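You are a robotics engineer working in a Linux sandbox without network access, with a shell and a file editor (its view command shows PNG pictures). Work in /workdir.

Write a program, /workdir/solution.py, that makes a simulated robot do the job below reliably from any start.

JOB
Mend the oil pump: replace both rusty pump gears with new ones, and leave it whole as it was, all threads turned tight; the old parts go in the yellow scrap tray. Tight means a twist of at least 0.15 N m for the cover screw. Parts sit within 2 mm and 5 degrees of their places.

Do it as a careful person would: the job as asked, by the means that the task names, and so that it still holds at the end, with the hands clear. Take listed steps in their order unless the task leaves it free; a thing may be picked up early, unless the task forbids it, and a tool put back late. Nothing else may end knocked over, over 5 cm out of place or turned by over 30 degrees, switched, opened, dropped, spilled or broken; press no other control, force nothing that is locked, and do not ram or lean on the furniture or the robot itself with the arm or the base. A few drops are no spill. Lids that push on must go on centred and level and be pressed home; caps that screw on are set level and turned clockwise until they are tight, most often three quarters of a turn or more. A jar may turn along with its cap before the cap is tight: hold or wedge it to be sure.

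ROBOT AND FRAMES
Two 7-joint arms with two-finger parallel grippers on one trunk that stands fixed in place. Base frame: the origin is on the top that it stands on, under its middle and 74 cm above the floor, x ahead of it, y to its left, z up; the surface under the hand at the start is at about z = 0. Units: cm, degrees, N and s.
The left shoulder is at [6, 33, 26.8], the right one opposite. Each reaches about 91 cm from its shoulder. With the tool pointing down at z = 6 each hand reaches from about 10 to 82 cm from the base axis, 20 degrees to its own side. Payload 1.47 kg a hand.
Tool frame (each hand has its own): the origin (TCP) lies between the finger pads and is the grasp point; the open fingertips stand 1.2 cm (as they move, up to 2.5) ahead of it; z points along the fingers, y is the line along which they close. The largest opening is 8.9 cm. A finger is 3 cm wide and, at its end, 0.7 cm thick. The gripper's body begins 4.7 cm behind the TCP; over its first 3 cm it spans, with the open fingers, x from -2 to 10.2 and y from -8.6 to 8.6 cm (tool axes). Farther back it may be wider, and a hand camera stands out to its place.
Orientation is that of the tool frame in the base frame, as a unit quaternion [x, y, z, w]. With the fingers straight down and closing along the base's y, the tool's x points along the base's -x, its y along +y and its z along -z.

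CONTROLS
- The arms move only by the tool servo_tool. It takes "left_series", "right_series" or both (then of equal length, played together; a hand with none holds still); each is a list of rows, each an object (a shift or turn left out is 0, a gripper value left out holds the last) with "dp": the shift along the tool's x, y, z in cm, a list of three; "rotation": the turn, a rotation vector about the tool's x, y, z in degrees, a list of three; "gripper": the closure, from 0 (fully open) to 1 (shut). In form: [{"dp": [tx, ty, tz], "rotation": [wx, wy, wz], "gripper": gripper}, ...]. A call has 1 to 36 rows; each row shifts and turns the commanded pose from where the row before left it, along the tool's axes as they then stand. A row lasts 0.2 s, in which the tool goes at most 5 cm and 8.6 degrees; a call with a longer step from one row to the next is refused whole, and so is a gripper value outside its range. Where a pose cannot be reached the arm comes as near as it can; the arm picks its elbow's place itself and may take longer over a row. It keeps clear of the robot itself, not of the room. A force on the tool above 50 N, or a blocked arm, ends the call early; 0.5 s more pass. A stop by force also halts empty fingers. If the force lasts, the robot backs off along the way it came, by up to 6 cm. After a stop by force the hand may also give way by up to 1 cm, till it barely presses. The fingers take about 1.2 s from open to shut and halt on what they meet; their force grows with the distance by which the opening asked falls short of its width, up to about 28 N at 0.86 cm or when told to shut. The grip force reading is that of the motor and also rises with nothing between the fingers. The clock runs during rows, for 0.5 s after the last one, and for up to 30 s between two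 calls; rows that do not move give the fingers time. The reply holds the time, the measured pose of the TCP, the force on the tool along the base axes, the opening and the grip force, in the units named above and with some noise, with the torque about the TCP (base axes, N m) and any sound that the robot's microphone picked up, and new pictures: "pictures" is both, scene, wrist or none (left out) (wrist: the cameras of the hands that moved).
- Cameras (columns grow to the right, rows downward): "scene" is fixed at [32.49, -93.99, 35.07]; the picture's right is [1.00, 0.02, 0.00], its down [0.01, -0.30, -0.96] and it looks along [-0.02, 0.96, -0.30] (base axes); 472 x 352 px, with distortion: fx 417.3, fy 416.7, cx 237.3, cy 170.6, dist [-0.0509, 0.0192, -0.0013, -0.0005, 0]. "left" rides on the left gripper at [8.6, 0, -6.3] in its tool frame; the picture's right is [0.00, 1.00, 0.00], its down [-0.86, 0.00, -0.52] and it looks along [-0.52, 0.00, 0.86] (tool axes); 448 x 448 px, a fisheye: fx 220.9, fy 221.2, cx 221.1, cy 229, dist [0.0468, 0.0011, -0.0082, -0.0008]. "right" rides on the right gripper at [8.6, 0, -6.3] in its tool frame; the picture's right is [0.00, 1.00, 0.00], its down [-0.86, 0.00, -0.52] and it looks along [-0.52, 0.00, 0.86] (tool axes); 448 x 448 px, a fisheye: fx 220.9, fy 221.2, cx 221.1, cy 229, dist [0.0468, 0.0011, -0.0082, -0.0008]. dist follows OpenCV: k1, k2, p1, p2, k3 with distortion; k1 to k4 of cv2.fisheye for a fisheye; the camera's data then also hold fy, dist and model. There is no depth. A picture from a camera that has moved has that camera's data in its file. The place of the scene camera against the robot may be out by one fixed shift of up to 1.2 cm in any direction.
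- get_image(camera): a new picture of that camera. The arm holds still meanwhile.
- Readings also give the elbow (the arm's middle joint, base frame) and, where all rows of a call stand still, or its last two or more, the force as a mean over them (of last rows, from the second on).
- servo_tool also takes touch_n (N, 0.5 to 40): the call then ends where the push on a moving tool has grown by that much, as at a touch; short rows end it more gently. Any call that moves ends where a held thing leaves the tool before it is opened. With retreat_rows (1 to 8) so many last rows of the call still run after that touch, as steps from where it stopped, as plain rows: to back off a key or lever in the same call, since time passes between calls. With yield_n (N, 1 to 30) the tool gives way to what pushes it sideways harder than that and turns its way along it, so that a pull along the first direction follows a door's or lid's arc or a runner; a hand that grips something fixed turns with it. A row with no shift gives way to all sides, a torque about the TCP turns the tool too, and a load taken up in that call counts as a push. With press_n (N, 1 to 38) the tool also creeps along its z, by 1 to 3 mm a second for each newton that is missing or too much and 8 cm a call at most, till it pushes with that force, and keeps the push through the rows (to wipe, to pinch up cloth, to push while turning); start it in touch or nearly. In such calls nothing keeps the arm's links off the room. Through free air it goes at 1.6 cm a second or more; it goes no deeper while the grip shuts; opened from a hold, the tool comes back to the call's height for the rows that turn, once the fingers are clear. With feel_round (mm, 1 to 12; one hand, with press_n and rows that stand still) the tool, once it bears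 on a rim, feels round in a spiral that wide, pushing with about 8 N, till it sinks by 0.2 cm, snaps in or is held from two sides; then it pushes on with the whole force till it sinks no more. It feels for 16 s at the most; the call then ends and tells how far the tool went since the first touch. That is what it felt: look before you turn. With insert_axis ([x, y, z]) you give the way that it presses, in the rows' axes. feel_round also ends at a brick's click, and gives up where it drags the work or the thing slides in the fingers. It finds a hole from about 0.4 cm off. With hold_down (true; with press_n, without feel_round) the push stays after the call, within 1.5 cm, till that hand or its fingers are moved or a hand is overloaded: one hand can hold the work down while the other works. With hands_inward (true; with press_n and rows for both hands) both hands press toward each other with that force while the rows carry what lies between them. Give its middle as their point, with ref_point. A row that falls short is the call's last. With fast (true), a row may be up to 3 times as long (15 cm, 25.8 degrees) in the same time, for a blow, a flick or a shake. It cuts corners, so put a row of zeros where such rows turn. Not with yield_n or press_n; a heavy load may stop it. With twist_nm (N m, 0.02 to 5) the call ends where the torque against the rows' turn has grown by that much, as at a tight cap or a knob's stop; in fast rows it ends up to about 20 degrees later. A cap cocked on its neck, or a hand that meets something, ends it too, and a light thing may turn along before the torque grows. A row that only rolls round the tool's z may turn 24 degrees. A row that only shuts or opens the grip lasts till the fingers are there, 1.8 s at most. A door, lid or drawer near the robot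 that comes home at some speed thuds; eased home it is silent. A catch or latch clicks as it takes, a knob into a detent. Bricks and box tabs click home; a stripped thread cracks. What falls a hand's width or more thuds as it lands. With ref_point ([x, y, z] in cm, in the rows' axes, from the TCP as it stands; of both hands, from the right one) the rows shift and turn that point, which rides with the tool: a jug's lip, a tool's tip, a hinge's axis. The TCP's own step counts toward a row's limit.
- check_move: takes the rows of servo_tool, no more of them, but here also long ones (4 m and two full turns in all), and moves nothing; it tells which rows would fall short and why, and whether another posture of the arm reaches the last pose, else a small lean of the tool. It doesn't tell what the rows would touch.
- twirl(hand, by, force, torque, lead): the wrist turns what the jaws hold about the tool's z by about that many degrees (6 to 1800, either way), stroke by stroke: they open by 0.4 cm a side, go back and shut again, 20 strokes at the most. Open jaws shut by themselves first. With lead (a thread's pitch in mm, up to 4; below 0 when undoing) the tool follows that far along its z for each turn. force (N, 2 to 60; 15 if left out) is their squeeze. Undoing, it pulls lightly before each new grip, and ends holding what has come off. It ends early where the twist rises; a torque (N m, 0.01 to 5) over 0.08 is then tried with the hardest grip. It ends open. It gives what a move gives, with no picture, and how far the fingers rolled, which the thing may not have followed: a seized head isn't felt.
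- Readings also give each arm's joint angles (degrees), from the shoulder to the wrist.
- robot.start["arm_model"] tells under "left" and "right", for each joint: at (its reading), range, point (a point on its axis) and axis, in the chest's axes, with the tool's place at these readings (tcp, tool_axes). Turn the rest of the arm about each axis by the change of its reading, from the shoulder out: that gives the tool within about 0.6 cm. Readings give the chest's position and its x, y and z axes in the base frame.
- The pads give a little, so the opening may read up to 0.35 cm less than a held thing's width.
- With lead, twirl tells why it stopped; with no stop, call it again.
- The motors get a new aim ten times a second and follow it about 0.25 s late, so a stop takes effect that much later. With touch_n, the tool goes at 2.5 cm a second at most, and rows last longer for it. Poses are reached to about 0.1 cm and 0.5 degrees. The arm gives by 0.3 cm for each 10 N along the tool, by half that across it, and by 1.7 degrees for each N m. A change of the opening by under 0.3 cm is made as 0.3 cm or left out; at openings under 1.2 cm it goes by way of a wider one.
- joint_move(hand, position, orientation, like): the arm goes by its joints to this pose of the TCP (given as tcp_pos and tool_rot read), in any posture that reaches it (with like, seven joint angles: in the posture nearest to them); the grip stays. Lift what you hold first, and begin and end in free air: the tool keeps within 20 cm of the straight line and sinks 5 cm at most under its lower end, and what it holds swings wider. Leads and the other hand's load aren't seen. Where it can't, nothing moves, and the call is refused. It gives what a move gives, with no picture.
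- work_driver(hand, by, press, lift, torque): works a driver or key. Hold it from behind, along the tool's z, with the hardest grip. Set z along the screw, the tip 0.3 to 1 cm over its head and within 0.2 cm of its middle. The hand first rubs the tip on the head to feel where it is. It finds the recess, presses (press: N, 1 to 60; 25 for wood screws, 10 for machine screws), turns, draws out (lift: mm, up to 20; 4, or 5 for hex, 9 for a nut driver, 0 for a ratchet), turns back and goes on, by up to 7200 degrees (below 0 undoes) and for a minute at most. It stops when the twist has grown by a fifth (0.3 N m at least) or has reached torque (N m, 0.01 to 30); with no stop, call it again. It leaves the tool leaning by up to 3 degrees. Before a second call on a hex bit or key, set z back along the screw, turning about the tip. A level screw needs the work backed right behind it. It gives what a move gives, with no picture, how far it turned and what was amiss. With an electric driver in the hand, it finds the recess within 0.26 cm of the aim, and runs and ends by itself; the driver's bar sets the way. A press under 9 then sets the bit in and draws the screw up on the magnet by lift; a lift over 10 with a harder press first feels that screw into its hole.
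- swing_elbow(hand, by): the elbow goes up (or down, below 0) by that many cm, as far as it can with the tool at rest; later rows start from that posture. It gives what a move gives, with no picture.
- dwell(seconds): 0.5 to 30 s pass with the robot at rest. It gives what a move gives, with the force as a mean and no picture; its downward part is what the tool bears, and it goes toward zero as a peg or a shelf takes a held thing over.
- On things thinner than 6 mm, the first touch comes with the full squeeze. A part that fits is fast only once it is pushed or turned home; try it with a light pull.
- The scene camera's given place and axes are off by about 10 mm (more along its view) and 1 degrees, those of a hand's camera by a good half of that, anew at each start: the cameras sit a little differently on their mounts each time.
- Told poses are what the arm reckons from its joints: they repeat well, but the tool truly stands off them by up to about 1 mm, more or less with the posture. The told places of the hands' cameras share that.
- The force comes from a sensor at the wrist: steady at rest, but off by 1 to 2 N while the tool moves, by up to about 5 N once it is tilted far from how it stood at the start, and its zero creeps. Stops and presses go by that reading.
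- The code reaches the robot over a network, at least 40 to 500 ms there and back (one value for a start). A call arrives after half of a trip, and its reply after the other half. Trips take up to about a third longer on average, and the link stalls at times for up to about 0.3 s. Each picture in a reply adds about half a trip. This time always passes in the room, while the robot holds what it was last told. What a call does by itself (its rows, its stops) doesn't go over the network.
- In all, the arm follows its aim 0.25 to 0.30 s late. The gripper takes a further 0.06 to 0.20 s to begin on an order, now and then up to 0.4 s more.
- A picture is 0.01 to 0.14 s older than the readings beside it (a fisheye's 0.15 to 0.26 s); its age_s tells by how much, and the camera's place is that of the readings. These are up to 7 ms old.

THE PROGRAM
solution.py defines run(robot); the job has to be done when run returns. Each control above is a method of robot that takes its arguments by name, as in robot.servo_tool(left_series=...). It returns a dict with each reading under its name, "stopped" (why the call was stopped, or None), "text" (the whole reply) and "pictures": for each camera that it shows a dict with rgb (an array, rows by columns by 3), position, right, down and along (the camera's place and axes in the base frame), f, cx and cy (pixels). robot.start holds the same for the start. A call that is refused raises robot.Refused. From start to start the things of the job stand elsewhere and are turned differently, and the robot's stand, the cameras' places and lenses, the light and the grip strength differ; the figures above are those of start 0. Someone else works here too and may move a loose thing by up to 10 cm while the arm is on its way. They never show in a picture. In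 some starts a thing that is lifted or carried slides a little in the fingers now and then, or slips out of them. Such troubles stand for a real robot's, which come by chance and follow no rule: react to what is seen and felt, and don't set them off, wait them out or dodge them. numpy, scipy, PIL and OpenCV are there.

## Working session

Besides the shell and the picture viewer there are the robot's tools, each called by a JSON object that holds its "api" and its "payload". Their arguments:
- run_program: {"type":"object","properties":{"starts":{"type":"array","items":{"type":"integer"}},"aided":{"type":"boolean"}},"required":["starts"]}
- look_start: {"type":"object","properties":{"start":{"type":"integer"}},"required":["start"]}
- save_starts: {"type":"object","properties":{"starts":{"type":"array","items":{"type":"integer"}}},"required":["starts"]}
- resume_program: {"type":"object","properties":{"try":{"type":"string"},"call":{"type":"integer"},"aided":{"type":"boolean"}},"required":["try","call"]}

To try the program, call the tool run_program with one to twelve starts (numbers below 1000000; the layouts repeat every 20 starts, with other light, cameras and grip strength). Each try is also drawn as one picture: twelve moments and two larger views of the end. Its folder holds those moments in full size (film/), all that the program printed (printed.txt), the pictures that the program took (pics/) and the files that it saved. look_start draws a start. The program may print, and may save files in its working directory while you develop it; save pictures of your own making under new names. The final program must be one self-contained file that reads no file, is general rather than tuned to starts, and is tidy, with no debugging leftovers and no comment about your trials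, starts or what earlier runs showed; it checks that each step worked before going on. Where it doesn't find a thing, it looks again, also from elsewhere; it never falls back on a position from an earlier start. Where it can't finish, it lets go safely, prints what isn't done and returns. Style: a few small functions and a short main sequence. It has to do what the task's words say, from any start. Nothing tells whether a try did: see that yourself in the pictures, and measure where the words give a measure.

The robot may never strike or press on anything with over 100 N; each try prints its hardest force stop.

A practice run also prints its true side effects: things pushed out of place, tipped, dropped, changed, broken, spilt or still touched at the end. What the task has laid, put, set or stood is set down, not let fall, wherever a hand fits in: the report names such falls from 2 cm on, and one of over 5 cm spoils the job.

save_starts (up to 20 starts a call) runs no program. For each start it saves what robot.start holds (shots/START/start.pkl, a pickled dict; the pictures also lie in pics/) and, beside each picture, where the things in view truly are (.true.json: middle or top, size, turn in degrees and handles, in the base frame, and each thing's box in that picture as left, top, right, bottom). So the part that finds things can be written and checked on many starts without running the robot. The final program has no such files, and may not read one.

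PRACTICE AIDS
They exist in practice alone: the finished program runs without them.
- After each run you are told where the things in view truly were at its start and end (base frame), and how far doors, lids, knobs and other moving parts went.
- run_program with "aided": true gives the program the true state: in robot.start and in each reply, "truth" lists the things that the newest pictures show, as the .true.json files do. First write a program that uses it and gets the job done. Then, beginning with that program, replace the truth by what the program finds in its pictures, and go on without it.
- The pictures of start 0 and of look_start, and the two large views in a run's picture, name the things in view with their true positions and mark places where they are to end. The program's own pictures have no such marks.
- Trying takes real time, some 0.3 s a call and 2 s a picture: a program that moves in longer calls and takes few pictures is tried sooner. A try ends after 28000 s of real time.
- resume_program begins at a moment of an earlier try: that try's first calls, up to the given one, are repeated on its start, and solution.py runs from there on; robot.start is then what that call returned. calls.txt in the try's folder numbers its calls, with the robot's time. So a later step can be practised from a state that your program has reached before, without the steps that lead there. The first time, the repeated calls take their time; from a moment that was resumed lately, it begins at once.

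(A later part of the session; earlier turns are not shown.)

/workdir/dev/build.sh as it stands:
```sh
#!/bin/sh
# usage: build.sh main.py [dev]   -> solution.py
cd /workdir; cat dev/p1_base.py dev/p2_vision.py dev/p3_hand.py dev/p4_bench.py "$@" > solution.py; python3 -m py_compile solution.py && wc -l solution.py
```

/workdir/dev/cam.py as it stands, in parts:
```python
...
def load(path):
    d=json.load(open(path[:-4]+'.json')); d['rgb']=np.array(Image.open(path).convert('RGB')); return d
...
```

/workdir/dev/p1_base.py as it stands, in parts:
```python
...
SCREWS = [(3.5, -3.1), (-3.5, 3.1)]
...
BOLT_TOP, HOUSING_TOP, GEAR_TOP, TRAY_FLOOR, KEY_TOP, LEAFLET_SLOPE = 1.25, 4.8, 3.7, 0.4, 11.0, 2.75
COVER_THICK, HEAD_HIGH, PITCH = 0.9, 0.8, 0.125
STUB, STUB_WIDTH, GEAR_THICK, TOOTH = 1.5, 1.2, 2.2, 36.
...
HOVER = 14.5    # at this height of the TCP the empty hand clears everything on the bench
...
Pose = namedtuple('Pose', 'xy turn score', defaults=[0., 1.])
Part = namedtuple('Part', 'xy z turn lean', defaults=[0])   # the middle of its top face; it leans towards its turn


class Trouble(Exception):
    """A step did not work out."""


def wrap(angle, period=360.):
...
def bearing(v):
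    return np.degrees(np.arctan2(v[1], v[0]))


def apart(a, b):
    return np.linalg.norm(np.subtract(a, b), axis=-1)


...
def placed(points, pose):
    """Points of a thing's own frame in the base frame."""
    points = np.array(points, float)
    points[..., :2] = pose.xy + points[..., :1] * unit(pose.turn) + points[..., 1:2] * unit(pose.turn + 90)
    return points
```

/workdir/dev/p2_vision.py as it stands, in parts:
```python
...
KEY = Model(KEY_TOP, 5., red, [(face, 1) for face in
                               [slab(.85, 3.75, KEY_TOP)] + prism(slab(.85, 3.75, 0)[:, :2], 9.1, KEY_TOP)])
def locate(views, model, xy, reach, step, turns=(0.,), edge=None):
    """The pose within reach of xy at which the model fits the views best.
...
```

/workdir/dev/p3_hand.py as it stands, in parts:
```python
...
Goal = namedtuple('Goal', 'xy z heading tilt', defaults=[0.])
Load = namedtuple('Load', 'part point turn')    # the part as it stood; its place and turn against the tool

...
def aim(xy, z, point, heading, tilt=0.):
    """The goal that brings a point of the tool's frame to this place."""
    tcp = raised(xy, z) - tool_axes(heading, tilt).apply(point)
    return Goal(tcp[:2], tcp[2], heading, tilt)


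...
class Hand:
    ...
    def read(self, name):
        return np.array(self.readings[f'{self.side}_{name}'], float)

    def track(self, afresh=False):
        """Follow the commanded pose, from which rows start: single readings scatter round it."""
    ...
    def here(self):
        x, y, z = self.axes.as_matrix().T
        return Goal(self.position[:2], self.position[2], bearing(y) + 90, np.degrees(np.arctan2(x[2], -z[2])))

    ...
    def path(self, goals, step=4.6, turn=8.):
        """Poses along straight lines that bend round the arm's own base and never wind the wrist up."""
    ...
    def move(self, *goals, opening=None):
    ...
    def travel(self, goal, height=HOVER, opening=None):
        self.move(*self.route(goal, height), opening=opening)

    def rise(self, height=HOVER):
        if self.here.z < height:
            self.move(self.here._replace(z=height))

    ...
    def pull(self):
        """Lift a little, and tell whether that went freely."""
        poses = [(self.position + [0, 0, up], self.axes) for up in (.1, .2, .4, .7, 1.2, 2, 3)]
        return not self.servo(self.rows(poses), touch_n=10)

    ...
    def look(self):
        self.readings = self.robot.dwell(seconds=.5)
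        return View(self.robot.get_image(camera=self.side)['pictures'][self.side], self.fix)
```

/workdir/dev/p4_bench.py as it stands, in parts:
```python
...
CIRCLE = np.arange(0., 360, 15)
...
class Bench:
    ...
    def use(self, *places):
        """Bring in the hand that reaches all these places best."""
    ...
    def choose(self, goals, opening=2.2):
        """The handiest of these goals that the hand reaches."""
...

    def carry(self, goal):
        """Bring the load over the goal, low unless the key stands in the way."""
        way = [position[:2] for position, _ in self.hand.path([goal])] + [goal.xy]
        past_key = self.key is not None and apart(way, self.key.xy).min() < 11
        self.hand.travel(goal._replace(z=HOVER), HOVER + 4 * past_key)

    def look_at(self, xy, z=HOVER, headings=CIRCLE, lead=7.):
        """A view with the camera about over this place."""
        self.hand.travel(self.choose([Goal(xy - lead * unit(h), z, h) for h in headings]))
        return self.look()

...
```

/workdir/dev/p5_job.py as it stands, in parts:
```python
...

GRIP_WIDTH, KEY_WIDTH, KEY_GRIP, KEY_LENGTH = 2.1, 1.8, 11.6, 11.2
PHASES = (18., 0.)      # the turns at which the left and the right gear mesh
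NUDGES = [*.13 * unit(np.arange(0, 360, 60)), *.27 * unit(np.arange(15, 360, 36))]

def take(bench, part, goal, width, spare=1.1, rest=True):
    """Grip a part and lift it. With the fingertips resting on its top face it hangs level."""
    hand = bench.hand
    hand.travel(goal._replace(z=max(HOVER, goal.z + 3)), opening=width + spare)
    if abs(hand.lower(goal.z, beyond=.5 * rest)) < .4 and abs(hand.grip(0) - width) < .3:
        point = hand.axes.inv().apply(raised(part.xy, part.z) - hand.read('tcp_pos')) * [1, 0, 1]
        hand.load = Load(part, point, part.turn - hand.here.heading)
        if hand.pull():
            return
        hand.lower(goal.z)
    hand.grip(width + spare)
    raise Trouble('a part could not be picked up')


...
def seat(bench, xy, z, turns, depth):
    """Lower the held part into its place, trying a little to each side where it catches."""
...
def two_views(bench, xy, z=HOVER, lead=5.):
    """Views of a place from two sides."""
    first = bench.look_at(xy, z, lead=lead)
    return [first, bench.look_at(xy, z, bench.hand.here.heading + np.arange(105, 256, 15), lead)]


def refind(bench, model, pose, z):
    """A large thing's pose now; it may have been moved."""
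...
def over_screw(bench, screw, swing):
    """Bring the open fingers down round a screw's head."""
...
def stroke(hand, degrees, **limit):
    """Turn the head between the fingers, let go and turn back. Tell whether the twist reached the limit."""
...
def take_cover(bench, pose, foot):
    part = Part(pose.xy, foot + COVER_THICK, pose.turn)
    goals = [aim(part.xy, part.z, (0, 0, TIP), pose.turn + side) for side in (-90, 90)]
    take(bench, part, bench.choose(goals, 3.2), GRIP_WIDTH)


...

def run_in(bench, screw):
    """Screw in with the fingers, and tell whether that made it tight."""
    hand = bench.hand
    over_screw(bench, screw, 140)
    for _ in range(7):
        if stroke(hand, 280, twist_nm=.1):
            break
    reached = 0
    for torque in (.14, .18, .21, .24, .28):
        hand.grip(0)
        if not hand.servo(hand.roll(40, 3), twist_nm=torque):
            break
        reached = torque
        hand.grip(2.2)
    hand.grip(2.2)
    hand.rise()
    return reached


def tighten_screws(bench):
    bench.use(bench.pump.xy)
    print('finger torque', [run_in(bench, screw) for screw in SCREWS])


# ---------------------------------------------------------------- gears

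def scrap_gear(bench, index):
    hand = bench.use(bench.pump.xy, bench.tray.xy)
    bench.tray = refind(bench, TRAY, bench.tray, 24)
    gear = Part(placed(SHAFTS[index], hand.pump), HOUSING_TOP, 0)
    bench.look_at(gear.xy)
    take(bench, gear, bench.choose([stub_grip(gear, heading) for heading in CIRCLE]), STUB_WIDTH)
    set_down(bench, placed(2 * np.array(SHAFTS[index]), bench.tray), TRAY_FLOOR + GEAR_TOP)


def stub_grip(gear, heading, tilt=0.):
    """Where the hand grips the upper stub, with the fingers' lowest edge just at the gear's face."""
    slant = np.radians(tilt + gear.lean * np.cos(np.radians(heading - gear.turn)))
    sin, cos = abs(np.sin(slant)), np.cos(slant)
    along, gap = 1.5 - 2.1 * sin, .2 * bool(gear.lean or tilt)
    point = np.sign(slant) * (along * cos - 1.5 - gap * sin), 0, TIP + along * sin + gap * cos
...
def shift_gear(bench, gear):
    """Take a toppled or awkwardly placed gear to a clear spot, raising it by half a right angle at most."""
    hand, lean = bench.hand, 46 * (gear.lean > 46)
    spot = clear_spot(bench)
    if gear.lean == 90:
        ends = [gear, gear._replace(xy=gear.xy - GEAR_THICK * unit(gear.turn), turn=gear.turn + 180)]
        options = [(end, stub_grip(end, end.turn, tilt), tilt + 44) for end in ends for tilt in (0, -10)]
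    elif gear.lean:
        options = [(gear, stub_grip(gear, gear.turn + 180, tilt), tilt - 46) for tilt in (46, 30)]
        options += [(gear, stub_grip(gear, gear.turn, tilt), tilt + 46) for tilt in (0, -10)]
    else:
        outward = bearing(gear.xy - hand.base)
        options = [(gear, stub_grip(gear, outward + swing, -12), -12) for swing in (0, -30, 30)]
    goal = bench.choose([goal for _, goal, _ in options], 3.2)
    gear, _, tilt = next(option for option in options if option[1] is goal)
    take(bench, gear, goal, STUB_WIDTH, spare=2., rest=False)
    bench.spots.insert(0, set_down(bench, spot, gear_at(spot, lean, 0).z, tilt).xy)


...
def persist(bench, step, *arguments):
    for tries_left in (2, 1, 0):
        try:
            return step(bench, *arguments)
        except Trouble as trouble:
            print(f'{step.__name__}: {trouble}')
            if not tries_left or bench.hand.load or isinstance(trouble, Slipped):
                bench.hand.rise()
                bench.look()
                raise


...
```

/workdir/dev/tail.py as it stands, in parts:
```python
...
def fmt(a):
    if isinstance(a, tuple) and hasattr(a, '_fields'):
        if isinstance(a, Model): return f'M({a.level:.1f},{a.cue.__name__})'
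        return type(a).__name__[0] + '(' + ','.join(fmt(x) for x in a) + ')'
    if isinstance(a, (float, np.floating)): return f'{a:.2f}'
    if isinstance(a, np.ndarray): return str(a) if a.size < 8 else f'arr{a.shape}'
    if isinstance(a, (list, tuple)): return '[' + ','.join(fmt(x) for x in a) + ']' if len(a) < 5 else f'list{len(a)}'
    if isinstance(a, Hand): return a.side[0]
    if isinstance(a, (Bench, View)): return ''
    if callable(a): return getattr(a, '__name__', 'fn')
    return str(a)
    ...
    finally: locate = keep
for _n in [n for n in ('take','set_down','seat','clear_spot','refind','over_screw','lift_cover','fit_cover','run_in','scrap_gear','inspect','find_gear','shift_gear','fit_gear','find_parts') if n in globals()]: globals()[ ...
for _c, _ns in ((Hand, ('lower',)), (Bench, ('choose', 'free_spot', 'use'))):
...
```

```bash
cd /workdir && python3 - <<'E'
p=open('dev/p3_hand.py').read()
p=p.replace("Load = namedtuple('Load', 'part point turn')    # the part as it stood; its place and turn against the tool","Load = namedtuple('Load', 'kind point turn')    # what is held; its place and turn against the tool")
p=p.replace("for up in (.1, .2, .4, .7, 1.2, 2, 3)]","for up in (.1, .2, .4, .7, 1.2, 2, 2.8)]")
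open('dev/p3_hand.py','w').write(p)
p=open('dev/p1_base.py').read()
p=p.replace("Part = namedtuple","Kind = namedtuple('Kind', 'name width below')     # how wide it is gripped, and how far it goes below its top face\nPart = namedtuple")
p=p.replace("\n\n\nclass Trouble","""
GEAR, COVER, HEX_KEY = Kind('gear', 1.2, 3.7), Kind('cover', 2.1, 1.4), Kind('key', 1.8, 10.6)


class Trouble""",1)
open('dev/p1_base.py','w').write(p)
p=open('dev/p4_bench.py').read()
a=p.index('    def carry('); b=p.index('    def look_at(')
p=p[:a]+'''    def carry(self, goal):
        """Bring the load over the goal, no higher than it takes to clear the pump or the key."""
        hand = self.hand
        way = [position[:2] for position, _ in hand.path([goal])] + [goal.xy]
        past_key = self.key and apart(way, self.key.xy).min() < (12 if hand.load.kind is COVER else 8)
        floor = KEY_TOP if past_key else HOUSING_TOP + STUB + (hand.load.kind is HEX_KEY)
        height = floor + 1.3 + hand.load.kind.below + hand.load.point[2]
        hand.travel(goal._replace(z=height), height)

'''+p[b:]
open('dev/p4_bench.py','w').write(p)

p=open('dev/p5_job.py').read()
p=p.replace("GRIP_WIDTH, KEY_WIDTH, KEY_GRIP, KEY_LENGTH = 2.1, 1.8, 11.6, 11.2\n","")
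p=p.replace("def take(bench, part, goal, width, spare=1.1, rest=True):","def take(bench, kind, part, goal, spare=1.1, rest=True):")
p=p.replace("    hand = bench.hand\n    hand.travel(goal._replace(z=max(HOVER","    hand, width = bench.hand, kind.width\n    hand.travel(goal._replace(z=max(HOVER")
p=p.replace("Load(part, point","Load(kind, point")
p=p.replace("take(bench, part, bench.choose(goals, 3.2), GRIP_WIDTH)","take(bench, COVER, part, bench.choose(goals, 3.2))")
p=p.replace("take(bench, gear, bench.choose([stub_grip(gear, heading) for heading in CIRCLE]), STUB_WIDTH)","take(bench, GEAR, gear, bench.choose([stub_grip(gear, heading) for heading in CIRCLE]))")
p=p.replace("take(bench, gear, goal, STUB_WIDTH, spare","take(bench, GEAR, gear, goal, spare")
a=p.index('def run_in('); b=p.index('# ---------------------------------------------------------------- gears')
p=p[:a]+'''def run_in(bench, screw):
    """Screw in with the fingers, and tell whether that made it tight."""
    hand = bench.hand
    over_screw(bench, screw, 140)
    tight = any(stroke(hand, 280, twist_nm=.22) for _ in range(7))
    hand.rise()
    return tight


def take_key(bench):
    rough = refind(bench, KEY, bench.key, 26)
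    key = locate(two_views(bench, rough.xy, 20, 7), KEY, rough.xy, 1, .05, rough.turn + np.arange(-8, 9, 2), 1.)
    goals = [aim(key.xy, KEY_TOP, (0, 0, .4), key.turn + side) for side in (-90, 90)]
    take(bench, HEX_KEY, Part(key.xy, KEY_TOP, key.turn), bench.choose(goals, 3.6), spare=1.8, rest=False)
    bench.key = None
    return key


def drive(bench, screw):
    hand = bench.hand
    xy = placed(screw, hand.pump)
    z = HOUSING_TOP + COVER_THICK + HEAD_HIGH + HEX_KEY.below + .7
    goal = aim(xy, z, hand.load.point, bearing(xy - hand.base) + 60)
    bench.carry(goal)
    hand.look()
    hand.move(goal)
    for _ in range(2):
        hand.readings = hand.robot.work_driver(hand=hand.side, by=2200, press=10, lift=5, torque=.35)
        hand.track(afresh=True)
        if hand.readings['stopped']:
            break
    hand.pull()


def tighten_screws(bench):
    hand = bench.use(bench.pump.xy, bench.key.xy)
    print('finger tight', [run_in(bench, screw) for screw in SCREWS])
    bench.look_at(hand.pump.xy)
    home = take_key(bench)
    for screw in SCREWS:
        drive(bench, screw)
    seat(bench, home.xy, KEY_TOP, [home.turn], 3.)
    bench.key = home


'''+p[b:]
p=p.replace('''                bench.hand.rise()
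                bench.look()
                raise''','''                xy = bench.hand.here.xy
                bench.hand.rise(22 if bench.key is None else HOVER)
                for z, h in ((26, 0), (17, 90), (17, 210), (17, 330)):
                    with suppress(Trouble):
                        bench.look_at(bench.pump.xy * .5 + xy * .5, z, h + np.array([-15, 0, 15]), 3)
                raise''')
open('dev/p5_job.py','w').write(p)
p=open('dev/tail.py').read()
p=p.replace("'find_parts')","'find_parts','take_key','drive')")
p=p.replace("        if isinstance(a, Model)","        if isinstance(a, Kind): return a.name\n        if isinstance(a, Model)")
open('dev/tail.py','w').write(p)
E
dev/build.sh dev/p5_job.py dev/tail.py
```

```text
1005 solution.py
```

{"api": "run_program", "payload": {"starts": [0,1,3,5,6,7,8,9,10,16,17,18], "aided": true}}

```text
start 0: the program ran to its end; ended at 636 s after 304 calls; force stops 0; side effects: none; picture: runs/020_start0/film.png
truly, at the start (base frame, cm): new pump gear middle [19.2, 23.3, 2.6], turned 179.0 degrees; new pump gear middle [19.8, -0.7, 2.6], turned 132.0 degrees; pump cover middle [27.2, -12.0, 6.1], turned -90.0 degrees; cover screw middle [23.7, -8.9, 5.4], turned -90.0 degrees; cover screw middle [30.7, -15.1, 5.4], turned -90.0 degrees; yellow scrap tray top [28.1, -35.9, 0.4], turned -52.0 degrees; leaflet middle [58.1, -21.6, 13.3], turned -71.0 degrees; red hex key middle [24.7, 15.6, 5.7], turned -63.0 degrees; yellow scrap tray middle [28.1, -35.9, 1.5], turned -52.0 degrees; gear board middle [21.0, 13.7, 1.6], turned -63.0 degrees
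truly, at the end (base frame, cm): new pump gear middle [27.2, -10.2, 3.7], turned 126.0 degrees; new pump gear middle [34.8, 2.7, 2.2], turned -115.0 degrees; pump cover middle [12.5, -10.0, 1.3], turned -60.0 degrees; cover screw middle [7.8, -9.1, 1.1], turned 179.0 degrees; cover screw middle [17.0, -10.9, 1.1], turned -170.0 degrees; rusty pump gear middle [26.0, -33.0, 3.0], turned -135.0 degrees; rusty pump gear middle [30.2, -38.7, 3.0], turned -117.0 degrees; yellow scrap tray top [28.1, -35.9, 0.4], turned -52.0 degrees; red hex key middle [24.7, 15.6, 5.7], turned -63.0 degrees; gear board middle [21.0, 13.7, 1.6], turned -63.0 degrees; yellow scrap tray middle [28.1, -35.9, 1.5], turned -52.0 degrees; leaflet middle [58.1, -21.6, 13.3], turned -71.0 degrees
fit_gear: a part could not be picked up
fit_gear: a part slipped out of the fingers
t 635.3 calls 304

start 1: the program ran to its end; ended at 748 s after 335 calls; force stops 0; side effects: none; picture: runs/020_start1/film.png
truly, at the start (base frame, cm): new pump gear middle [10.4, 17.2, 2.6], turned 26.0 degrees; new pump gear middle [35.3, 12.9, 2.6], turned -86.0 degrees; pump cover middle [22.2, 13.0, 6.1], turned -90.0 degrees; cover screw middle [18.7, 16.1, 5.4], turned -90.0 degrees; cover screw middle [25.7, 9.9, 5.4], turned -90.0 degrees; yellow scrap tray top [24.5, -14.5, 0.4], turned -98.0 degrees; red hex key middle [43.1, 31.1, 5.7], turned -93.0 degrees; leaflet middle [59.3, 16.2, 13.3], turned -87.0 degrees; gear board middle [38.9, 31.3, 1.6], turned -93.0 degrees; yellow scrap tray middle [24.5, -14.5, 1.5], turned -98.0 degrees
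truly, at the end (base frame, cm): pump cover middle [22.2, 12.9, 6.1], turned -90.0 degrees; cover screw middle [18.7, 16.1, 5.4], turned 104.0 degrees; cover screw middle [25.7, 9.9, 5.4], turned 109.0 degrees; rusty pump gear middle [25.2, -10.9, 3.0], turned -104.0 degrees; rusty pump gear middle [24.0, -18.0, 3.0], turned -87.0 degrees; yellow scrap tray top [24.5, -14.5, 0.4], turned -98.0 degrees; connecting rod middle [31.0, -88.0, 8.0], turned -90.0 degrees; new piston middle [19.0, -90.5, 2.4], turned -66.0 degrees; gudgeon pin middle [22.7, -77.0, 3.8], turned -90.0 degrees; rod rack middle [31.0, -88.0, 5.1], turned -90.0 degrees; pin board middle [25.5, -77.0, 2.4], turned -90.0 degrees
finger tight [False, False]
t 748.3 calls 335

start 3: the program ran to its end; ended at 771 s after 348 calls; force stops 0; side effects: none; picture: runs/020_start3/film.png
truly, at the start (base frame, cm): new pump gear middle [32.1, 8.2, 2.6], turned -170.0 degrees; new pump gear middle [12.8, 7.8, 2.6], turned -130.0 degrees; pump cover middle [22.2, 13.0, 6.1], turned -90.0 degrees; cover screw middle [18.7, 16.1, 5.4], turned -90.0 degrees; cover screw middle [25.7, 9.9, 5.4], turned -90.0 degrees; yellow scrap tray top [14.8, -14.8, 0.4], turned -115.0 degrees; red hex key middle [35.0, 33.1, 5.7], turned -128.0 degrees; leaflet middle [54.1, 5.2, 13.3], turned -94.0 degrees; gear board middle [31.7, 35.6, 1.6], turned -128.0 degrees
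truly, at the end (base frame, cm): pump cover middle [22.2, 12.9, 6.1], turned -90.0 degrees; cover screw middle [18.7, 16.1, 5.4], turned 120.0 degrees; cover screw middle [25.7, 9.9, 5.4], turned 102.0 degrees; rusty pump gear middle [16.3, -11.6, 3.0], turned -104.0 degrees; rusty pump gear middle [13.4, -18.0, 3.0], turned -85.0 degrees; yellow scrap tray top [14.8, -14.8, 0.4], turned -115.0 degrees; connecting rod middle [31.0, -88.0, 8.0], turned -90.0 degrees; new piston middle [19.0, -90.5, 2.4], turned -66.0 degrees; gudgeon pin middle [22.7, -77.0, 3.8], turned -90.0 degrees; rod rack middle [31.0, -88.0, 5.1], turned -90.0 degrees; pin board middle [25.5, -77.0, 2.4], turned -90.0 degrees
finger tight [False, False]
t 770.5 calls 348

start 5: the program ran to its end; ended at 723 s after 311 calls; force stops 0; side effects: none; picture: runs/020_start5/film.png
truly, at the start (base frame, cm): new pump gear middle [15.0, -0.3, 2.6], turned 42.0 degrees; new pump gear middle [30.2, 19.6, 2.6], turned 158.0 degrees; pump cover middle [27.2, -12.0, 6.1], turned -90.0 degrees; cover screw middle [23.7, -8.9, 5.4], turned -90.0 degrees; cover screw middle [30.7, -15.1, 5.4], turned -90.0 degrees; yellow scrap tray top [37.2, -35.8, 0.4], turned -67.0 degrees; red hex key middle [43.2, 5.1, 5.7], turned -106.0 degrees; yellow scrap tray middle [37.2, -35.8, 1.5], turned -67.0 degrees; leaflet middle [61.3, -8.6, 13.3], turned -89.0 degrees; gear board middle [39.2, 6.3, 1.6], turned -106.0 degrees
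truly, at the end (base frame, cm): new pump gear middle [27.2, -13.8, 3.7], turned 1.0 degrees; new pump gear middle [27.2, -10.2, 3.7], turned 124.0 degrees; pump cover middle [27.1, -12.0, 6.1], turned -90.0 degrees; cover screw middle [23.7, -8.9, 5.4], turned 125.0 degrees; cover screw middle [30.7, -15.1, 5.4], turned 128.0 degrees; rusty pump gear middle [35.9, -32.5, 3.0], turned -136.0 degrees; rusty pump gear middle [38.5, -39.0, 3.0], turned -116.0 degrees; yellow scrap tray top [37.2, -35.8, 0.4], turned -67.0 degrees; gudgeon pin middle [27.7, -102.0, 3.8], turned -90.0 degrees; pin board middle [30.5, -102.0, 2.4], turned -90.0 degrees; connecting rod middle [36.0, -113.0, 8.0], turned -90.0 degrees
finger tight [False, False]
t 722.9 calls 311

start 6: the program ran to its end; ended at 756 s after 299 calls; force stops 0; side effects: none; picture: runs/020_start6/film.png
truly, at the start (base frame, cm): new pump gear middle [6.7, 9.5, 2.6], turned 24.0 degrees; new pump gear middle [29.4, -0.6, 2.6], turned 6.0 degrees; pump cover middle [17.2, -12.0, 6.1], turned -90.0 degrees; cover screw middle [13.7, -8.9, 5.4], turned -90.0 degrees; cover screw middle [20.7, -15.1, 5.4], turned -90.0 degrees; yellow scrap tray top [30.0, -43.9, 0.4], turned -88.0 degrees; red hex key middle [31.5, 9.6, 5.7], turned -89.0 degrees; leaflet middle [56.8, -10.8, 13.3], turned -90.0 degrees; yellow scrap tray middle [30.0, -43.9, 1.5], turned -88.0 degrees; gear board middle [27.3, 9.6, 1.6], turned -89.0 degrees
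truly, at the end (base frame, cm): new pump gear middle [17.2, -13.8, 3.7], turned 0.0 degrees; new pump gear middle [17.2, -10.2, 3.7], turned 18.0 degrees; pump cover middle [17.2, -12.0, 6.1], turned -90.0 degrees; cover screw middle [13.7, -8.9, 5.4], turned 125.0 degrees; cover screw middle [20.7, -15.1, 5.4], turned 124.0 degrees; rusty pump gear middle [29.9, -40.3, 3.0], turned -165.0 degrees; rusty pump gear middle [30.1, -47.4, 3.0], turned -162.0 degrees; yellow scrap tray top [30.0, -43.9, 0.4], turned -88.0 degrees; gudgeon pin middle [17.7, -102.0, 3.8], turned -90.0 degrees; connecting rod middle [26.0, -113.0, 8.0], turned -90.0 degrees; pin board middle [20.5, -102.0, 2.4], turned -90.0 degrees; rod rack middle [26.0, -113.0, 5.1], turned -90.0 degrees
finger tight [False, False]
t 755.5 calls 299

start 7: the program ran to its end; ended at 722 s after 374 calls; force stops 0; side effects: none; picture: runs/020_start7/film.png
truly, at the start (base frame, cm): new pump gear middle [27.1, -12.6, 2.6], turned 50.0 degrees; new pump gear middle [31.8, -27.9, 2.6], turned 125.0 degrees; pump cover middle [22.2, -22.0, 6.1], turned -90.0 degrees; cover screw middle [18.7, -18.9, 5.4], turned -90.0 degrees; cover screw middle [25.7, -25.1, 5.4], turned -90.0 degrees; yellow scrap tray top [31.8, -43.7, 0.4], turned -109.0 degrees; red hex key middle [23.3, 3.8, 5.7], turned -61.0 degrees; leaflet middle [57.3, -28.2, 13.3], turned -98.0 degrees; yellow scrap tray middle [31.8, -43.7, 1.5], turned -109.0 degrees; gear board middle [19.6, 1.7, 1.6], turned -61.0 degrees
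truly, at the end (base frame, cm): new pump gear middle [22.2, -20.2, 3.7], turned 54.0 degrees; pump cover middle [22.1, -22.0, 6.1], turned -90.0 degrees; cover screw middle [18.7, -18.9, 5.4], turned 122.0 degrees; cover screw middle [25.7, -25.1, 5.4], turned 118.0 degrees; rusty pump gear middle [33.1, -40.3, 3.0], turned -135.0 degrees; rusty pump gear middle [30.7, -46.9, 3.0], turned -127.0 degrees; gudgeon pin middle [22.7, -112.0, 3.8], turned -90.0 degrees
finger tight [True, False]
t 721.7 calls 374

start 8: the program ran to its end; ended at 393 s after 236 calls; force stops 0; side effects: op gear1 is still touched; picture: runs/020_start8/film.png
truly, at the start (base frame, cm): new pump gear middle [37.1, -20.2, 2.6], turned -155.0 degrees; new pump gear middle [15.7, -5.6, 2.6], turned 161.0 degrees; pump cover middle [27.2, -22.0, 6.1], turned -90.0 degrees; cover screw middle [23.7, -18.9, 5.4], turned -90.0 degrees; cover screw middle [30.7, -25.1, 5.4], turned -90.0 degrees; yellow scrap tray top [19.4, -52.9, 0.4], turned -84.0 degrees; red hex key middle [34.8, -3.6, 5.7], turned -84.0 degrees; leaflet middle [61.0, -22.5, 13.3], turned -84.0 degrees; gear board middle [30.6, -4.1, 1.6], turned -84.0 degrees; yellow scrap tray middle [19.4, -52.9, 1.5], turned -84.0 degrees
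truly, at the end (base frame, cm): new pump gear middle [27.2, -20.1, 3.7], turned -168.0 degrees; new pump gear middle [25.1, -20.7, 12.5], turned 32.0 degrees; pump cover middle [42.0, -28.5, 1.3], turned -105.0 degrees; cover screw middle [39.5, -24.5, 1.1], turned 127.0 degrees; cover screw middle [44.6, -32.3, 1.1], turned 130.0 degrees; rusty pump gear middle [19.1, -49.4, 3.0], turned -165.0 degrees; rusty pump gear middle [19.8, -56.3, 3.0], turned -158.0 degrees; yellow scrap tray top [19.4, -52.9, 0.4], turned -84.0 degrees; red hex key middle [34.8, -3.6, 5.7], turned -84.0 degrees; gear board middle [30.6, -4.1, 1.6], turned -84.0 degrees; leaflet middle [61.0, -22.5, 13.3], turned -84.0 degrees; yellow scrap tray middle [19.4, -52.9, 1.5], turned -84.0 degrees
fit_gear: a part would not go into its place
t 392.7 calls 236

start 9: the program ran to its end; ended at 488 s after 266 calls; force stops 0; side effects: none; picture: runs/020_start9/film.png
truly, at the start (base frame, cm): new pump gear middle [35.6, 17.4, 2.1], turned -53.0 degrees; new pump gear middle [26.5, 42.8, 2.6], turned 31.0 degrees; pump cover middle [27.2, 8.0, 6.1], turned -90.0 degrees; cover screw middle [23.7, 11.1, 5.4], turned -90.0 degrees; cover screw middle [30.7, 4.9, 5.4], turned -90.0 degrees; yellow scrap tray top [21.9, -21.3, 0.4], turned -120.0 degrees; leaflet middle [64.5, 2.6, 13.3], turned -92.0 degrees; red hex key middle [39.2, 26.7, 5.7], turned -101.0 degrees; gear board middle [35.1, 27.5, 1.6], turned -101.0 degrees
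truly, at the end (base frame, cm): new pump gear middle [35.6, 17.4, 2.1], turned -53.0 degrees; new pump gear middle [27.2, 9.8, 3.7], turned -54.0 degrees; pump cover middle [42.1, 7.9, 1.3], turned -105.0 degrees; cover screw middle [39.5, 11.8, 1.1], turned 119.0 degrees; cover screw middle [44.7, 4.0, 1.1], turned 137.0 degrees; rusty pump gear middle [23.8, -18.3, 3.0], turned -120.0 degrees; rusty pump gear middle [20.2, -24.3, 3.0], turned -100.0 degrees; red hex key middle [39.2, 26.8, 5.7], turned -101.0 degrees; gear board middle [35.1, 27.5, 1.6], turned -101.0 degrees; leaflet middle [64.5, 2.6, 13.3], turned -92.0 degrees
fit_gear: a part could not be picked up
fit_gear: a part could not be picked up
fit_gear: the arm fell short
t 487.5 calls 266

start 10: the program ran to its end; ended at 738 s after 351 calls; force stops 0; side effects: none; picture: runs/020_start10/film.png
truly, at the start (base frame, cm): new pump gear middle [19.5, -5.2, 2.6], turned -85.0 degrees; new pump gear middle [28.2, 9.7, 2.6], turned 64.0 degrees; pump cover middle [27.2, -22.0, 6.1], turned -90.0 degrees; cover screw middle [23.7, -18.9, 5.4], turned -90.0 degrees; cover screw middle [30.7, -25.1, 5.4], turned -90.0 degrees; yellow scrap tray top [28.4, -45.0, 0.4], turned -54.0 degrees; red hex key middle [41.7, -0.7, 5.7], turned -90.0 degrees; leaflet middle [57.3, -11.2, 13.3], turned -95.0 degrees; gear board middle [37.5, -0.7, 1.6], turned -90.0 degrees; yellow scrap tray middle [28.4, -45.0, 1.5], turned -54.0 degrees
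truly, at the end (base frame, cm): new pump gear middle [27.2, -20.2, 3.7], turned -126.0 degrees; new pump gear middle [27.2, -23.8, 3.7], turned 0.0 degrees; pump cover middle [27.2, -21.9, 6.1], turned -90.0 degrees; cover screw middle [23.7, -18.9, 5.4], turned -6.0 degrees; cover screw middle [30.7, -25.1, 5.4], turned 4.0 degrees; rusty pump gear middle [26.4, -42.3, 3.0], turned -150.0 degrees; rusty pump gear middle [30.5, -47.9, 3.0], turned -131.0 degrees; yellow scrap tray top [28.4, -45.0, 0.4], turned -54.0 degrees; gudgeon pin middle [27.7, -112.0, 3.8], turned -90.0 degrees
lift_cover: a part could not be picked up
finger tight [True, True]
t 738.1 calls 351

start 16: the program ran to its end; ended at 686 s after 336 calls; force stops 0; side effects: none; picture: runs/020_start16/film.png
truly, at the start (base frame, cm): new pump gear middle [18.6, 0.8, 2.6], turned 12.0 degrees; new pump gear middle [35.3, -7.3, 2.2], turned 154.0 degrees; pump cover middle [27.2, -17.0, 6.1], turned -90.0 degrees; cover screw middle [23.7, -13.9, 5.4], turned -90.0 degrees; cover screw middle [30.7, -20.1, 5.4], turned -90.0 degrees; yellow scrap tray top [27.6, -36.0, 0.4], turned -87.0 degrees; red hex key middle [43.4, -1.1, 5.7], turned -117.0 degrees; gear board middle [39.7, 0.8, 1.6], turned -117.0 degrees; leaflet middle [64.6, -14.5, 13.3], turned -91.0 degrees; yellow scrap tray middle [27.6, -36.0, 1.5], turned -87.0 degrees
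truly, at the end (base frame, cm): new pump gear middle [27.2, -15.2, 3.7], turned -19.0 degrees; new pump gear middle [27.2, -18.8, 3.7], turned 143.0 degrees; pump cover middle [27.2, -17.0, 6.1], turned -91.0 degrees; cover screw middle [23.7, -13.9, 5.4], turned 121.0 degrees; cover screw middle [30.7, -20.1, 5.4], turned 125.0 degrees; rusty pump gear middle [27.4, -32.5, 3.0], turned -120.0 degrees; gear board middle [39.7, 0.8, 1.6], turned -117.0 degrees; red hex key middle [51.9, -12.3, 0.9], turned -156.0 degrees; leaflet middle [64.6, -14.5, 13.3], turned -91.0 degrees; yellow scrap tray middle [27.6, -36.0, 1.5], turned -87.0 degrees
finger tight [False, False]
tighten_screws: a part slipped out of the fingers
t 686.4 calls 336

start 17: the program ran to its end; ended at 789 s after 359 calls; force stops 0; side effects: none; picture: runs/020_start17/film.png
truly, at the start (base frame, cm): new pump gear middle [17.4, 18.6, 2.6], turned 122.0 degrees; new pump gear middle [20.0, 32.4, 2.6], turned -124.0 degrees; pump cover middle [27.2, 8.0, 6.1], turned -90.0 degrees; cover screw middle [23.7, 11.1, 5.4], turned -90.0 degrees; cover screw middle [30.7, 4.9, 5.4], turned -90.0 degrees; yellow scrap tray top [29.9, -22.0, 0.4], turned -69.0 degrees; red hex key middle [42.4, 27.0, 5.7], turned -85.0 degrees; gear board middle [38.2, 26.6, 1.6], turned -85.0 degrees; leaflet middle [62.0, -0.7, 13.3], turned -90.0 degrees; yellow scrap tray middle [29.9, -22.0, 1.5], turned -69.0 degrees
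truly, at the end (base frame, cm): pump cover middle [27.2, 8.0, 6.1], turned -90.0 degrees; cover screw middle [23.7, 11.1, 5.9], turned 149.0 degrees; cover screw middle [30.7, 4.9, 5.4], turned 98.0 degrees; rusty pump gear middle [28.8, -18.6, 3.0], turned -120.0 degrees; rusty pump gear middle [31.1, -25.2, 3.0], turned -117.0 degrees; yellow scrap tray top [29.9, -22.0, 0.4], turned -69.0 degrees; red hex key middle [42.4, 27.0, 5.7], turned -85.0 degrees; gear board middle [38.2, 26.6, 1.6], turned -85.0 degrees; connecting rod middle [36.0, -93.0, 8.0], turned -90.0 degrees; yellow scrap tray middle [29.9, -22.0, 1.5], turned -69.0 degrees; gudgeon pin middle [27.7, -82.0, 3.8], turned -90.0 degrees; new piston middle [24.0, -95.5, 2.4], turned -66.0 degrees; leaflet middle [62.0, -0.7, 13.3], turned -90.0 degrees; rod rack middle [36.0, -93.0, 5.1], turned -90.0 degrees; pin board middle [30.5, -82.0, 2.4], turned -90.0 degrees
tighten_screws: the fingers did not get round a screw
tighten_screws: the fingers did not get round a screw
tighten_screws: the fingers did not get round a screw
t 788.6 calls 359

start 18: the program ran to its end; ended at 374 s after 203 calls; force stops 0; side effects: op gear1 is still touched; picture: runs/020_start18/film.png
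truly, at the start (base frame, cm): new pump gear middle [25.2, 21.6, 2.2], turned 148.0 degrees; new pump gear middle [23.3, -2.7, 2.6], turned -110.0 degrees; pump cover middle [27.2, -12.0, 6.1], turned -90.0 degrees; cover screw middle [23.7, -8.9, 5.4], turned -90.0 degrees; cover screw middle [30.7, -15.1, 5.4], turned -90.0 degrees; yellow scrap tray top [28.4, -40.0, 0.4], turned -126.0 degrees; leaflet middle [54.2, -5.5, 13.3], turned -94.0 degrees; red hex key middle [29.6, 11.3, 5.7], turned -102.0 degrees; gear board middle [25.5, 12.2, 1.6], turned -102.0 degrees; yellow scrap tray middle [28.4, -40.0, 1.5], turned -126.0 degrees
truly, at the end (base frame, cm): new pump gear middle [25.2, 21.6, 2.2], turned 148.0 degrees; new pump gear middle [24.5, -10.4, 13.3], turned 139.0 degrees; pump cover middle [12.0, -9.9, 1.3], turned -60.0 degrees; cover screw middle [7.3, -9.0, 1.1], turned -179.0 degrees; cover screw middle [16.6, -10.8, 1.1], turned 168.0 degrees; rusty pump gear middle [30.6, -37.2, 3.0], turned -150.0 degrees; rusty pump gear middle [26.4, -42.9, 3.0], turned -131.0 degrees; yellow scrap tray top [28.4, -40.0, 0.4], turned -126.0 degrees; red hex key middle [29.6, 11.3, 5.7], turned -102.0 degrees; gear board middle [25.5, 12.2, 1.6], turned -102.0 degrees; leaflet middle [54.2, -5.5, 13.3], turned -94.0 degrees; yellow scrap tray middle [28.4, -40.0, 1.5], turned -126.0 degrees
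fit_gear: a part would not go into its place
t 373.1 calls 203
```

```bash
cd /workdir && cat > dev/lg <<'E'
#!/bin/sh
# usage: lg RUN PATTERN BEFORE AFTER [MAXCOUNT] : compact log excerpt
sed -e 's/ stopped in row \([0-9]*\) ([a-z]* hand): \(.\{18\}\).*/ STOP\1 \2/' -e "s/{'touch_n': \([0-9]*\)}/t\1/" -e 's/ J7 [-0-9.]*//' -e 's/servo //' -e 's/  */ /g' /workdir/runs/$1/log.txt | grep -v "= choose\|= free_spot\|= use\|^ *[0-9.]* #[0-9]* pic [a-z]*$\|None$" | grep -m ${5:-1} -B $3 -A $4 -- "$2" | cut -c1-${W:-200}
E
chmod +x dev/lg; dev/lg 020_start0 "! take" 16 3; echo; dev/lg 020_start0 "Slipped" 14 8; echo; dev/lg 020_start8 "> fit_gear 1" 12 42
```

```text
 468.6 #217 l 2 [33.27,-8.56,14.47] h209.7 w 2.32 F [0.10,0.20,-0.10] Tz -0.01 
 470.0 #219 pic left new gear[27.2, -10.2, 3.7]y126
 470.0 #219 > fit_gear 1
 470.0 #219 > find_gear 
 470.0 #219 > inspect [19.5 -1. ]
 473.3 #221 l 3 [23.82,1.53,14.38] h210.1 w 2.32 F [0.40,0.30,-0.30] Tz -0.01 
 480.0 #225 l 14 [16.01,2.58,14.46] h-45.0 w 2.32 F [0.30,0.10,-0.20] Tz -0.02 
 481.5 #227 = locate [,] M(3.7,steel) [19.5 -1. ] 3 0.15 arr(15,) 0.60 -> P([19.9 -0.72],23.93,0.86)
 481.5 #227 = locate [,] M(3.7,steel) [19.9 -0.72] 0.40 0.05 arr(15,) 0.50 -> P([19.89 -0.72],24.06,0.87)
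 481.5 #227 < inspect P([19.89 -0.72],3.70,24.06,0)
 481.5 #227 < find_gear P([19.89 -0.72],3.70,24.06,0)
 481.5 #228 > take gear P([19.89 -0.72],3.70,24.06,0) G([19.89 -0.72],6.15,315.00,0.00)
 484.6 #229 l 2 [19.88,-0.74,14.40] h-44.9 w 2.32 F [0.20,0.10,-0.20] Tz -0.02 
 490.3 #230 l 12 t3 [19.83,-0.71,5.70] h-44.9 w 2.32 F [0.20,0.20,0.10] Tz -0.01 
 490.3 #230 = lower l 6.15 beyond=0.50 -> -0.50
 491.5 #231 l 1 [19.84,-0.71,5.71] h-44.9 w 2.32 F [0.10,0.30,0.00] Tz -0.02 
 491.5 #231 ! take Trouble('a part could not be picked up')
 491.5 #231 ! fit_gear Trouble('a part could not be picked up')
 491.5 #231 > fit_gear 1
 491.5 #231 > find_gear 

 584.5 #276 pic right new gear[38.0, 2.8, 2.6]y98
 589.8 #278 r 14 [34.40,-0.56,14.44] h45.0 w 2.32 F [-0.20,0.20,0.00] Tz -0.01 
 591.3 #280 = locate [,] M(3.7,steel) [38. 3.] 3 0.15 arr(15,) 0.60 -> P([37.93 2.85],25.94,0.77)
 591.3 #280 = locate [,] M(3.7,steel) [37.93 2.85] 0.40 0.05 arr(15,) 0.50 -> P([37.93 2.86],26.04,0.84)
 591.3 #280 < inspect P([37.93 2.86],3.70,26.04,0)
 591.3 #280 < find_gear P([37.93 2.86],3.70,26.04,0)
 591.3 #281 > take gear P([37.93 2.86],3.70,26.04,0) G([37.93 2.86],6.15,45.00,0.00)
 595.1 #282 r 2 [37.82,2.89,14.58] h44.9 w 2.32 F [-0.10,0.10,0.00] Tz -0.01 
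 600.5 #283 r 12 t3 [37.85,2.87,6.22] h44.9 w 2.32 F [-0.40,0.00,0.90] Tz -0.01 STOP11 the force on the t
 600.5 #283 = lower r 6.15 beyond=0.50 -> 0.07
 602.3 #284 r 1 [37.88,2.87,6.25] h44.9 w 1.16 F [0.70,-0.20,1.10] Tz -0.01 
 605.0 #285 r 7 t10 [37.82,2.89,9.08] h45.0 w 1.16 F [-0.20,0.20,-1.90] Tz -0.02 
 605.0 #285 > seat [ 27.17 -13.72] 4.80 arr(10,) 2.60
 607.7 #287 r 7 [30.31,-8.81,13.88] h52.6 w 0.00 F [-0.20,-0.20,0.30] Tz -0.01 STOP6 the held thing lef
 607.7 #287 ! seat Slipped('a part slipped out of the fingers')
 607.7 #287 ! fit_gear Slipped('a part slipped out of the fingers')
 608.9 #288 r 1 [30.31,-8.83,14.54] h52.6 w 0.00 F [-0.10,0.10,0.20] Tz -0.01 
 612.0 #290 r 8 [25.91,-11.18,25.95] h15.1 w 0.00 F [0.00,-0.10,0.10] Tz -0.01 
 613.5 #292 pic right new gear[34.8, 2.7, 2.2]y-115T135
 617.9 #294 r 10 [27.97,-13.26,16.98] h75.2 w 0.00 F [-0.50,0.10,0.20] Tz -0.01 
 624.6 #298 r 15 [31.70,-9.59,17.02] h195.2 w 0.00 F [-0.20,0.20,0.40] Tz -0.02 
 633.8 #302 r 27 [25.83,-9.63,16.97] h-15.1 w 0.00 F [-0.10,-0.10,0.20] Tz -0.02 

 293.5 #162 r 27 t3 [27.11,-20.26,8.68] h-52.2 w 1.20 F [0.10,0.60,-1.80] Tz -0.01 STOP16 the force on the t
 293.5 #162 = lower r 7.32 slow=2.60 -> 1.36
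 294.5 #163 r 2 [27.27,-20.21,8.95] h-52.2 w 1.20 F [-0.50,0.30,-2.20] Tz -0.01 
 295.9 #164 r 18 t3 [27.25,-20.29,8.73] h-52.2 w 1.20 F [0.00,0.30,-2.20] Tz -0.01 STOP4 the force on the t
 295.9 #164 = lower r 7.32 slow=2.60 -> 1.41
 296.9 #165 r 2 [27.27,-20.19,9.02] h-52.2 w 1.20 F [0.10,0.30,-2.10] Tz -0.01 
 300.7 #166 r 18 t3 [27.21,-20.18,7.38] h-52.2 w 1.20 F [-0.10,0.40,-2.10] Tz 0.00 STOP16 the force on the t
 300.7 #166 = lower r 7.32 slow=2.60 -> 0.06
 301.7 #167 r 1 [27.25,-20.15,7.38] h-52.2 w 2.32 F [0.10,0.30,-0.20] Tz -0.01 
 302.8 #168 r 2 [27.22,-20.17,14.42] h-52.3 w 2.32 F [0.10,0.40,0.10] Tz -0.01 
 304.1 #170 r 2 [22.15,-17.08,14.44] h-45.0 w 2.32 F [0.20,0.20,-0.50] Tz -0.01 
 305.2 #172 pic right new gear[27.3, -20.2, 3.7]y-161
 305.2 #172 > fit_gear 1
 305.2 #172 > find_gear 
 305.2 #172 > inspect [15.5 -5.5]
 308.0 #174 r 5 [10.78,-4.29,14.47] h-15.1 w 2.32 F [0.20,0.20,-0.20] Tz -0.01 
 313.5 #178 r 14 [15.49,-10.44,14.50] h90.0 w 2.32 F [0.00,0.40,0.00] Tz -0.01 
 314.6 #180 = locate [,] M(3.7,steel) [15.5 -5.5] 3 0.15 arr(15,) 0.60 -> P([15.65 -5.57],16.99,0.81)
 314.6 #180 = locate [,] M(3.7,steel) [15.65 -5.57] 0.40 0.05 arr(15,) 0.50 -> P([15.65 -5.57],17.11,0.82)
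 314.6 #180 < inspect P([15.65 -5.57],3.70,17.11,0)
 314.6 #180 < find_gear P([15.65 -5.57],3.70,17.11,0)
 314.6 #181 > take gear P([15.65 -5.57],3.70,17.11,0) G([15.65 -5.57],6.15,90.00,0.00)
 316.1 #182 r 2 [15.64,-5.54,14.47] h90.0 w 2.32 F [0.10,0.40,-0.10] Tz -0.01 
 321.1 #183 r 12 t3 [15.66,-5.52,6.22] h90.0 w 2.32 F [0.20,0.60,0.30] Tz -0.01 STOP10 the force on the t
 321.1 #183 = lower r 6.15 beyond=0.50 -> 0.07
 322.3 #184 r 1 [15.66,-5.55,6.22] h90.0 w 1.20 F [0.10,0.20,0.00] Tz -0.01 
 324.5 #185 r 7 t10 [15.62,-5.61,9.00] h90.0 w 1.20 F [-0.10,0.20,-2.00] Tz -0.01 
 324.5 #185 > seat [ 27.18 -23.73] 4.80 arr(10,) 2.60
 327.1 #187 r 9 [27.16,-23.77,13.77] h37.4 w 1.20 F [0.10,0.50,-1.90] Tz -0.01 
 330.8 #188 r 27 t3 [27.26,-23.72,9.36] h37.6 w 1.20 F [-0.20,0.30,-1.90] Tz -0.01 STOP10 the force on the t
 330.8 #188 = lower r 7.32 slow=2.60 -> 2.04
 331.8 #189 r 2 [27.35,-23.66,9.68] h37.4 w 1.16 F [-0.20,0.30,-1.80] Tz 0.00 
 332.9 #190 r 23 t3 [27.33,-23.67,9.71] h37.4 w 1.16 F [0.10,0.30,-2.20] Tz -0.01 STOP3 the force on the t
 332.9 #190 = lower r 7.32 slow=2.60 -> 2.39
 333.9 #191 r 2 [27.26,-23.62,10.01] h37.4 w 1.16 F [0.30,0.10,-2.20] Tz -0.01 
 335.6 #192 r 26 t3 [27.26,-23.59,9.59] h37.6 w 1.16 F [0.40,0.40,-2.00] Tz -0.02 STOP6 the force on the t
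 335.6 #192 = lower r 7.32 slow=2.60 -> 2.27
 336.6 #193 r 2 [27.15,-23.56,9.90] h37.4 w 1.16 F [0.20,0.40,-2.20] Tz -0.02 
 338.3 #194 r 25 t3 [27.17,-23.59,9.65] h37.6 w 1.16 F [0.10,0.40,-2.20] Tz -0.02 STOP6 the force on the t
 338.3 #194 = lower r 7.32 slow=2.60 -> 2.33
 339.3 #195 r 2 [27.14,-23.70,9.94] h37.4 w 1.16 F [0.10,0.60,-1.90] Tz -0.01 
 342.1 #196 r 26 t3 [27.14,-23.72,9.07] h37.6 w 1.16 F [1.00,0.40,-2.30] Tz -0.02 STOP11 the force on the t
 342.1 #196 = lower r 7.32 slow=2.60 -> 1.75
 343.1 #197 r 2 [27.16,-23.82,9.38] h37.1 w 1.16 F [0.50,1.40,-2.10] Tz -0.02 
 344.7 #198 r 21 t3 [27.18,-23.80,9.04] h37.1 w 1.16 F [0.90,1.10,-2.10] Tz -0.01 STOP5 the force on the t
 344.7 #198 = lower r 7.32 slow=2.60 -> 1.72
 345.8 #199 r 2 [27.26,-23.86,9.36] h37.1 w 1.16 F [-0.50,0.40,-2.00] Tz -0.01 
 347.3 #200 r 21 t3 [27.21,-23.88,9.07] h37.1 w 1.16 F [0.10,0.60,-2.10] Tz -0.01 STOP5 the force on the t
 347.3 #200 = lower r 7.32 slow=2.60 -> 1.75
 348.3 #201 r 2 [27.39,-23.69,9.34] h37.1 w 1.16 F [-2.40,-0.50,-1.50] Tz -0.02 
 349.8 #202 r 21 t3 [27.42,-23.65,9.09] h37.2 w 1.16 F [0.20,0.20,-2.30] Tz -0.01 STOP5 the force on the t
 349.8 #202 = lower r 7.32 slow=2.60 -> 1.77
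 350.8 #203 r 2 [27.36,-23.54,9.39] h37.1 w 1.16 F [0.30,0.40,-2.20] Tz -0.01 
 352.2 #204 r 21 t3 [27.32,-23.58,9.12] h37.2 w 1.16 F [0.00,0.20,-1.80] Tz -0.01 STOP4 the force on the t
 352.2 #204 = lower r 7.32 slow=2.60 -> 1.80
```

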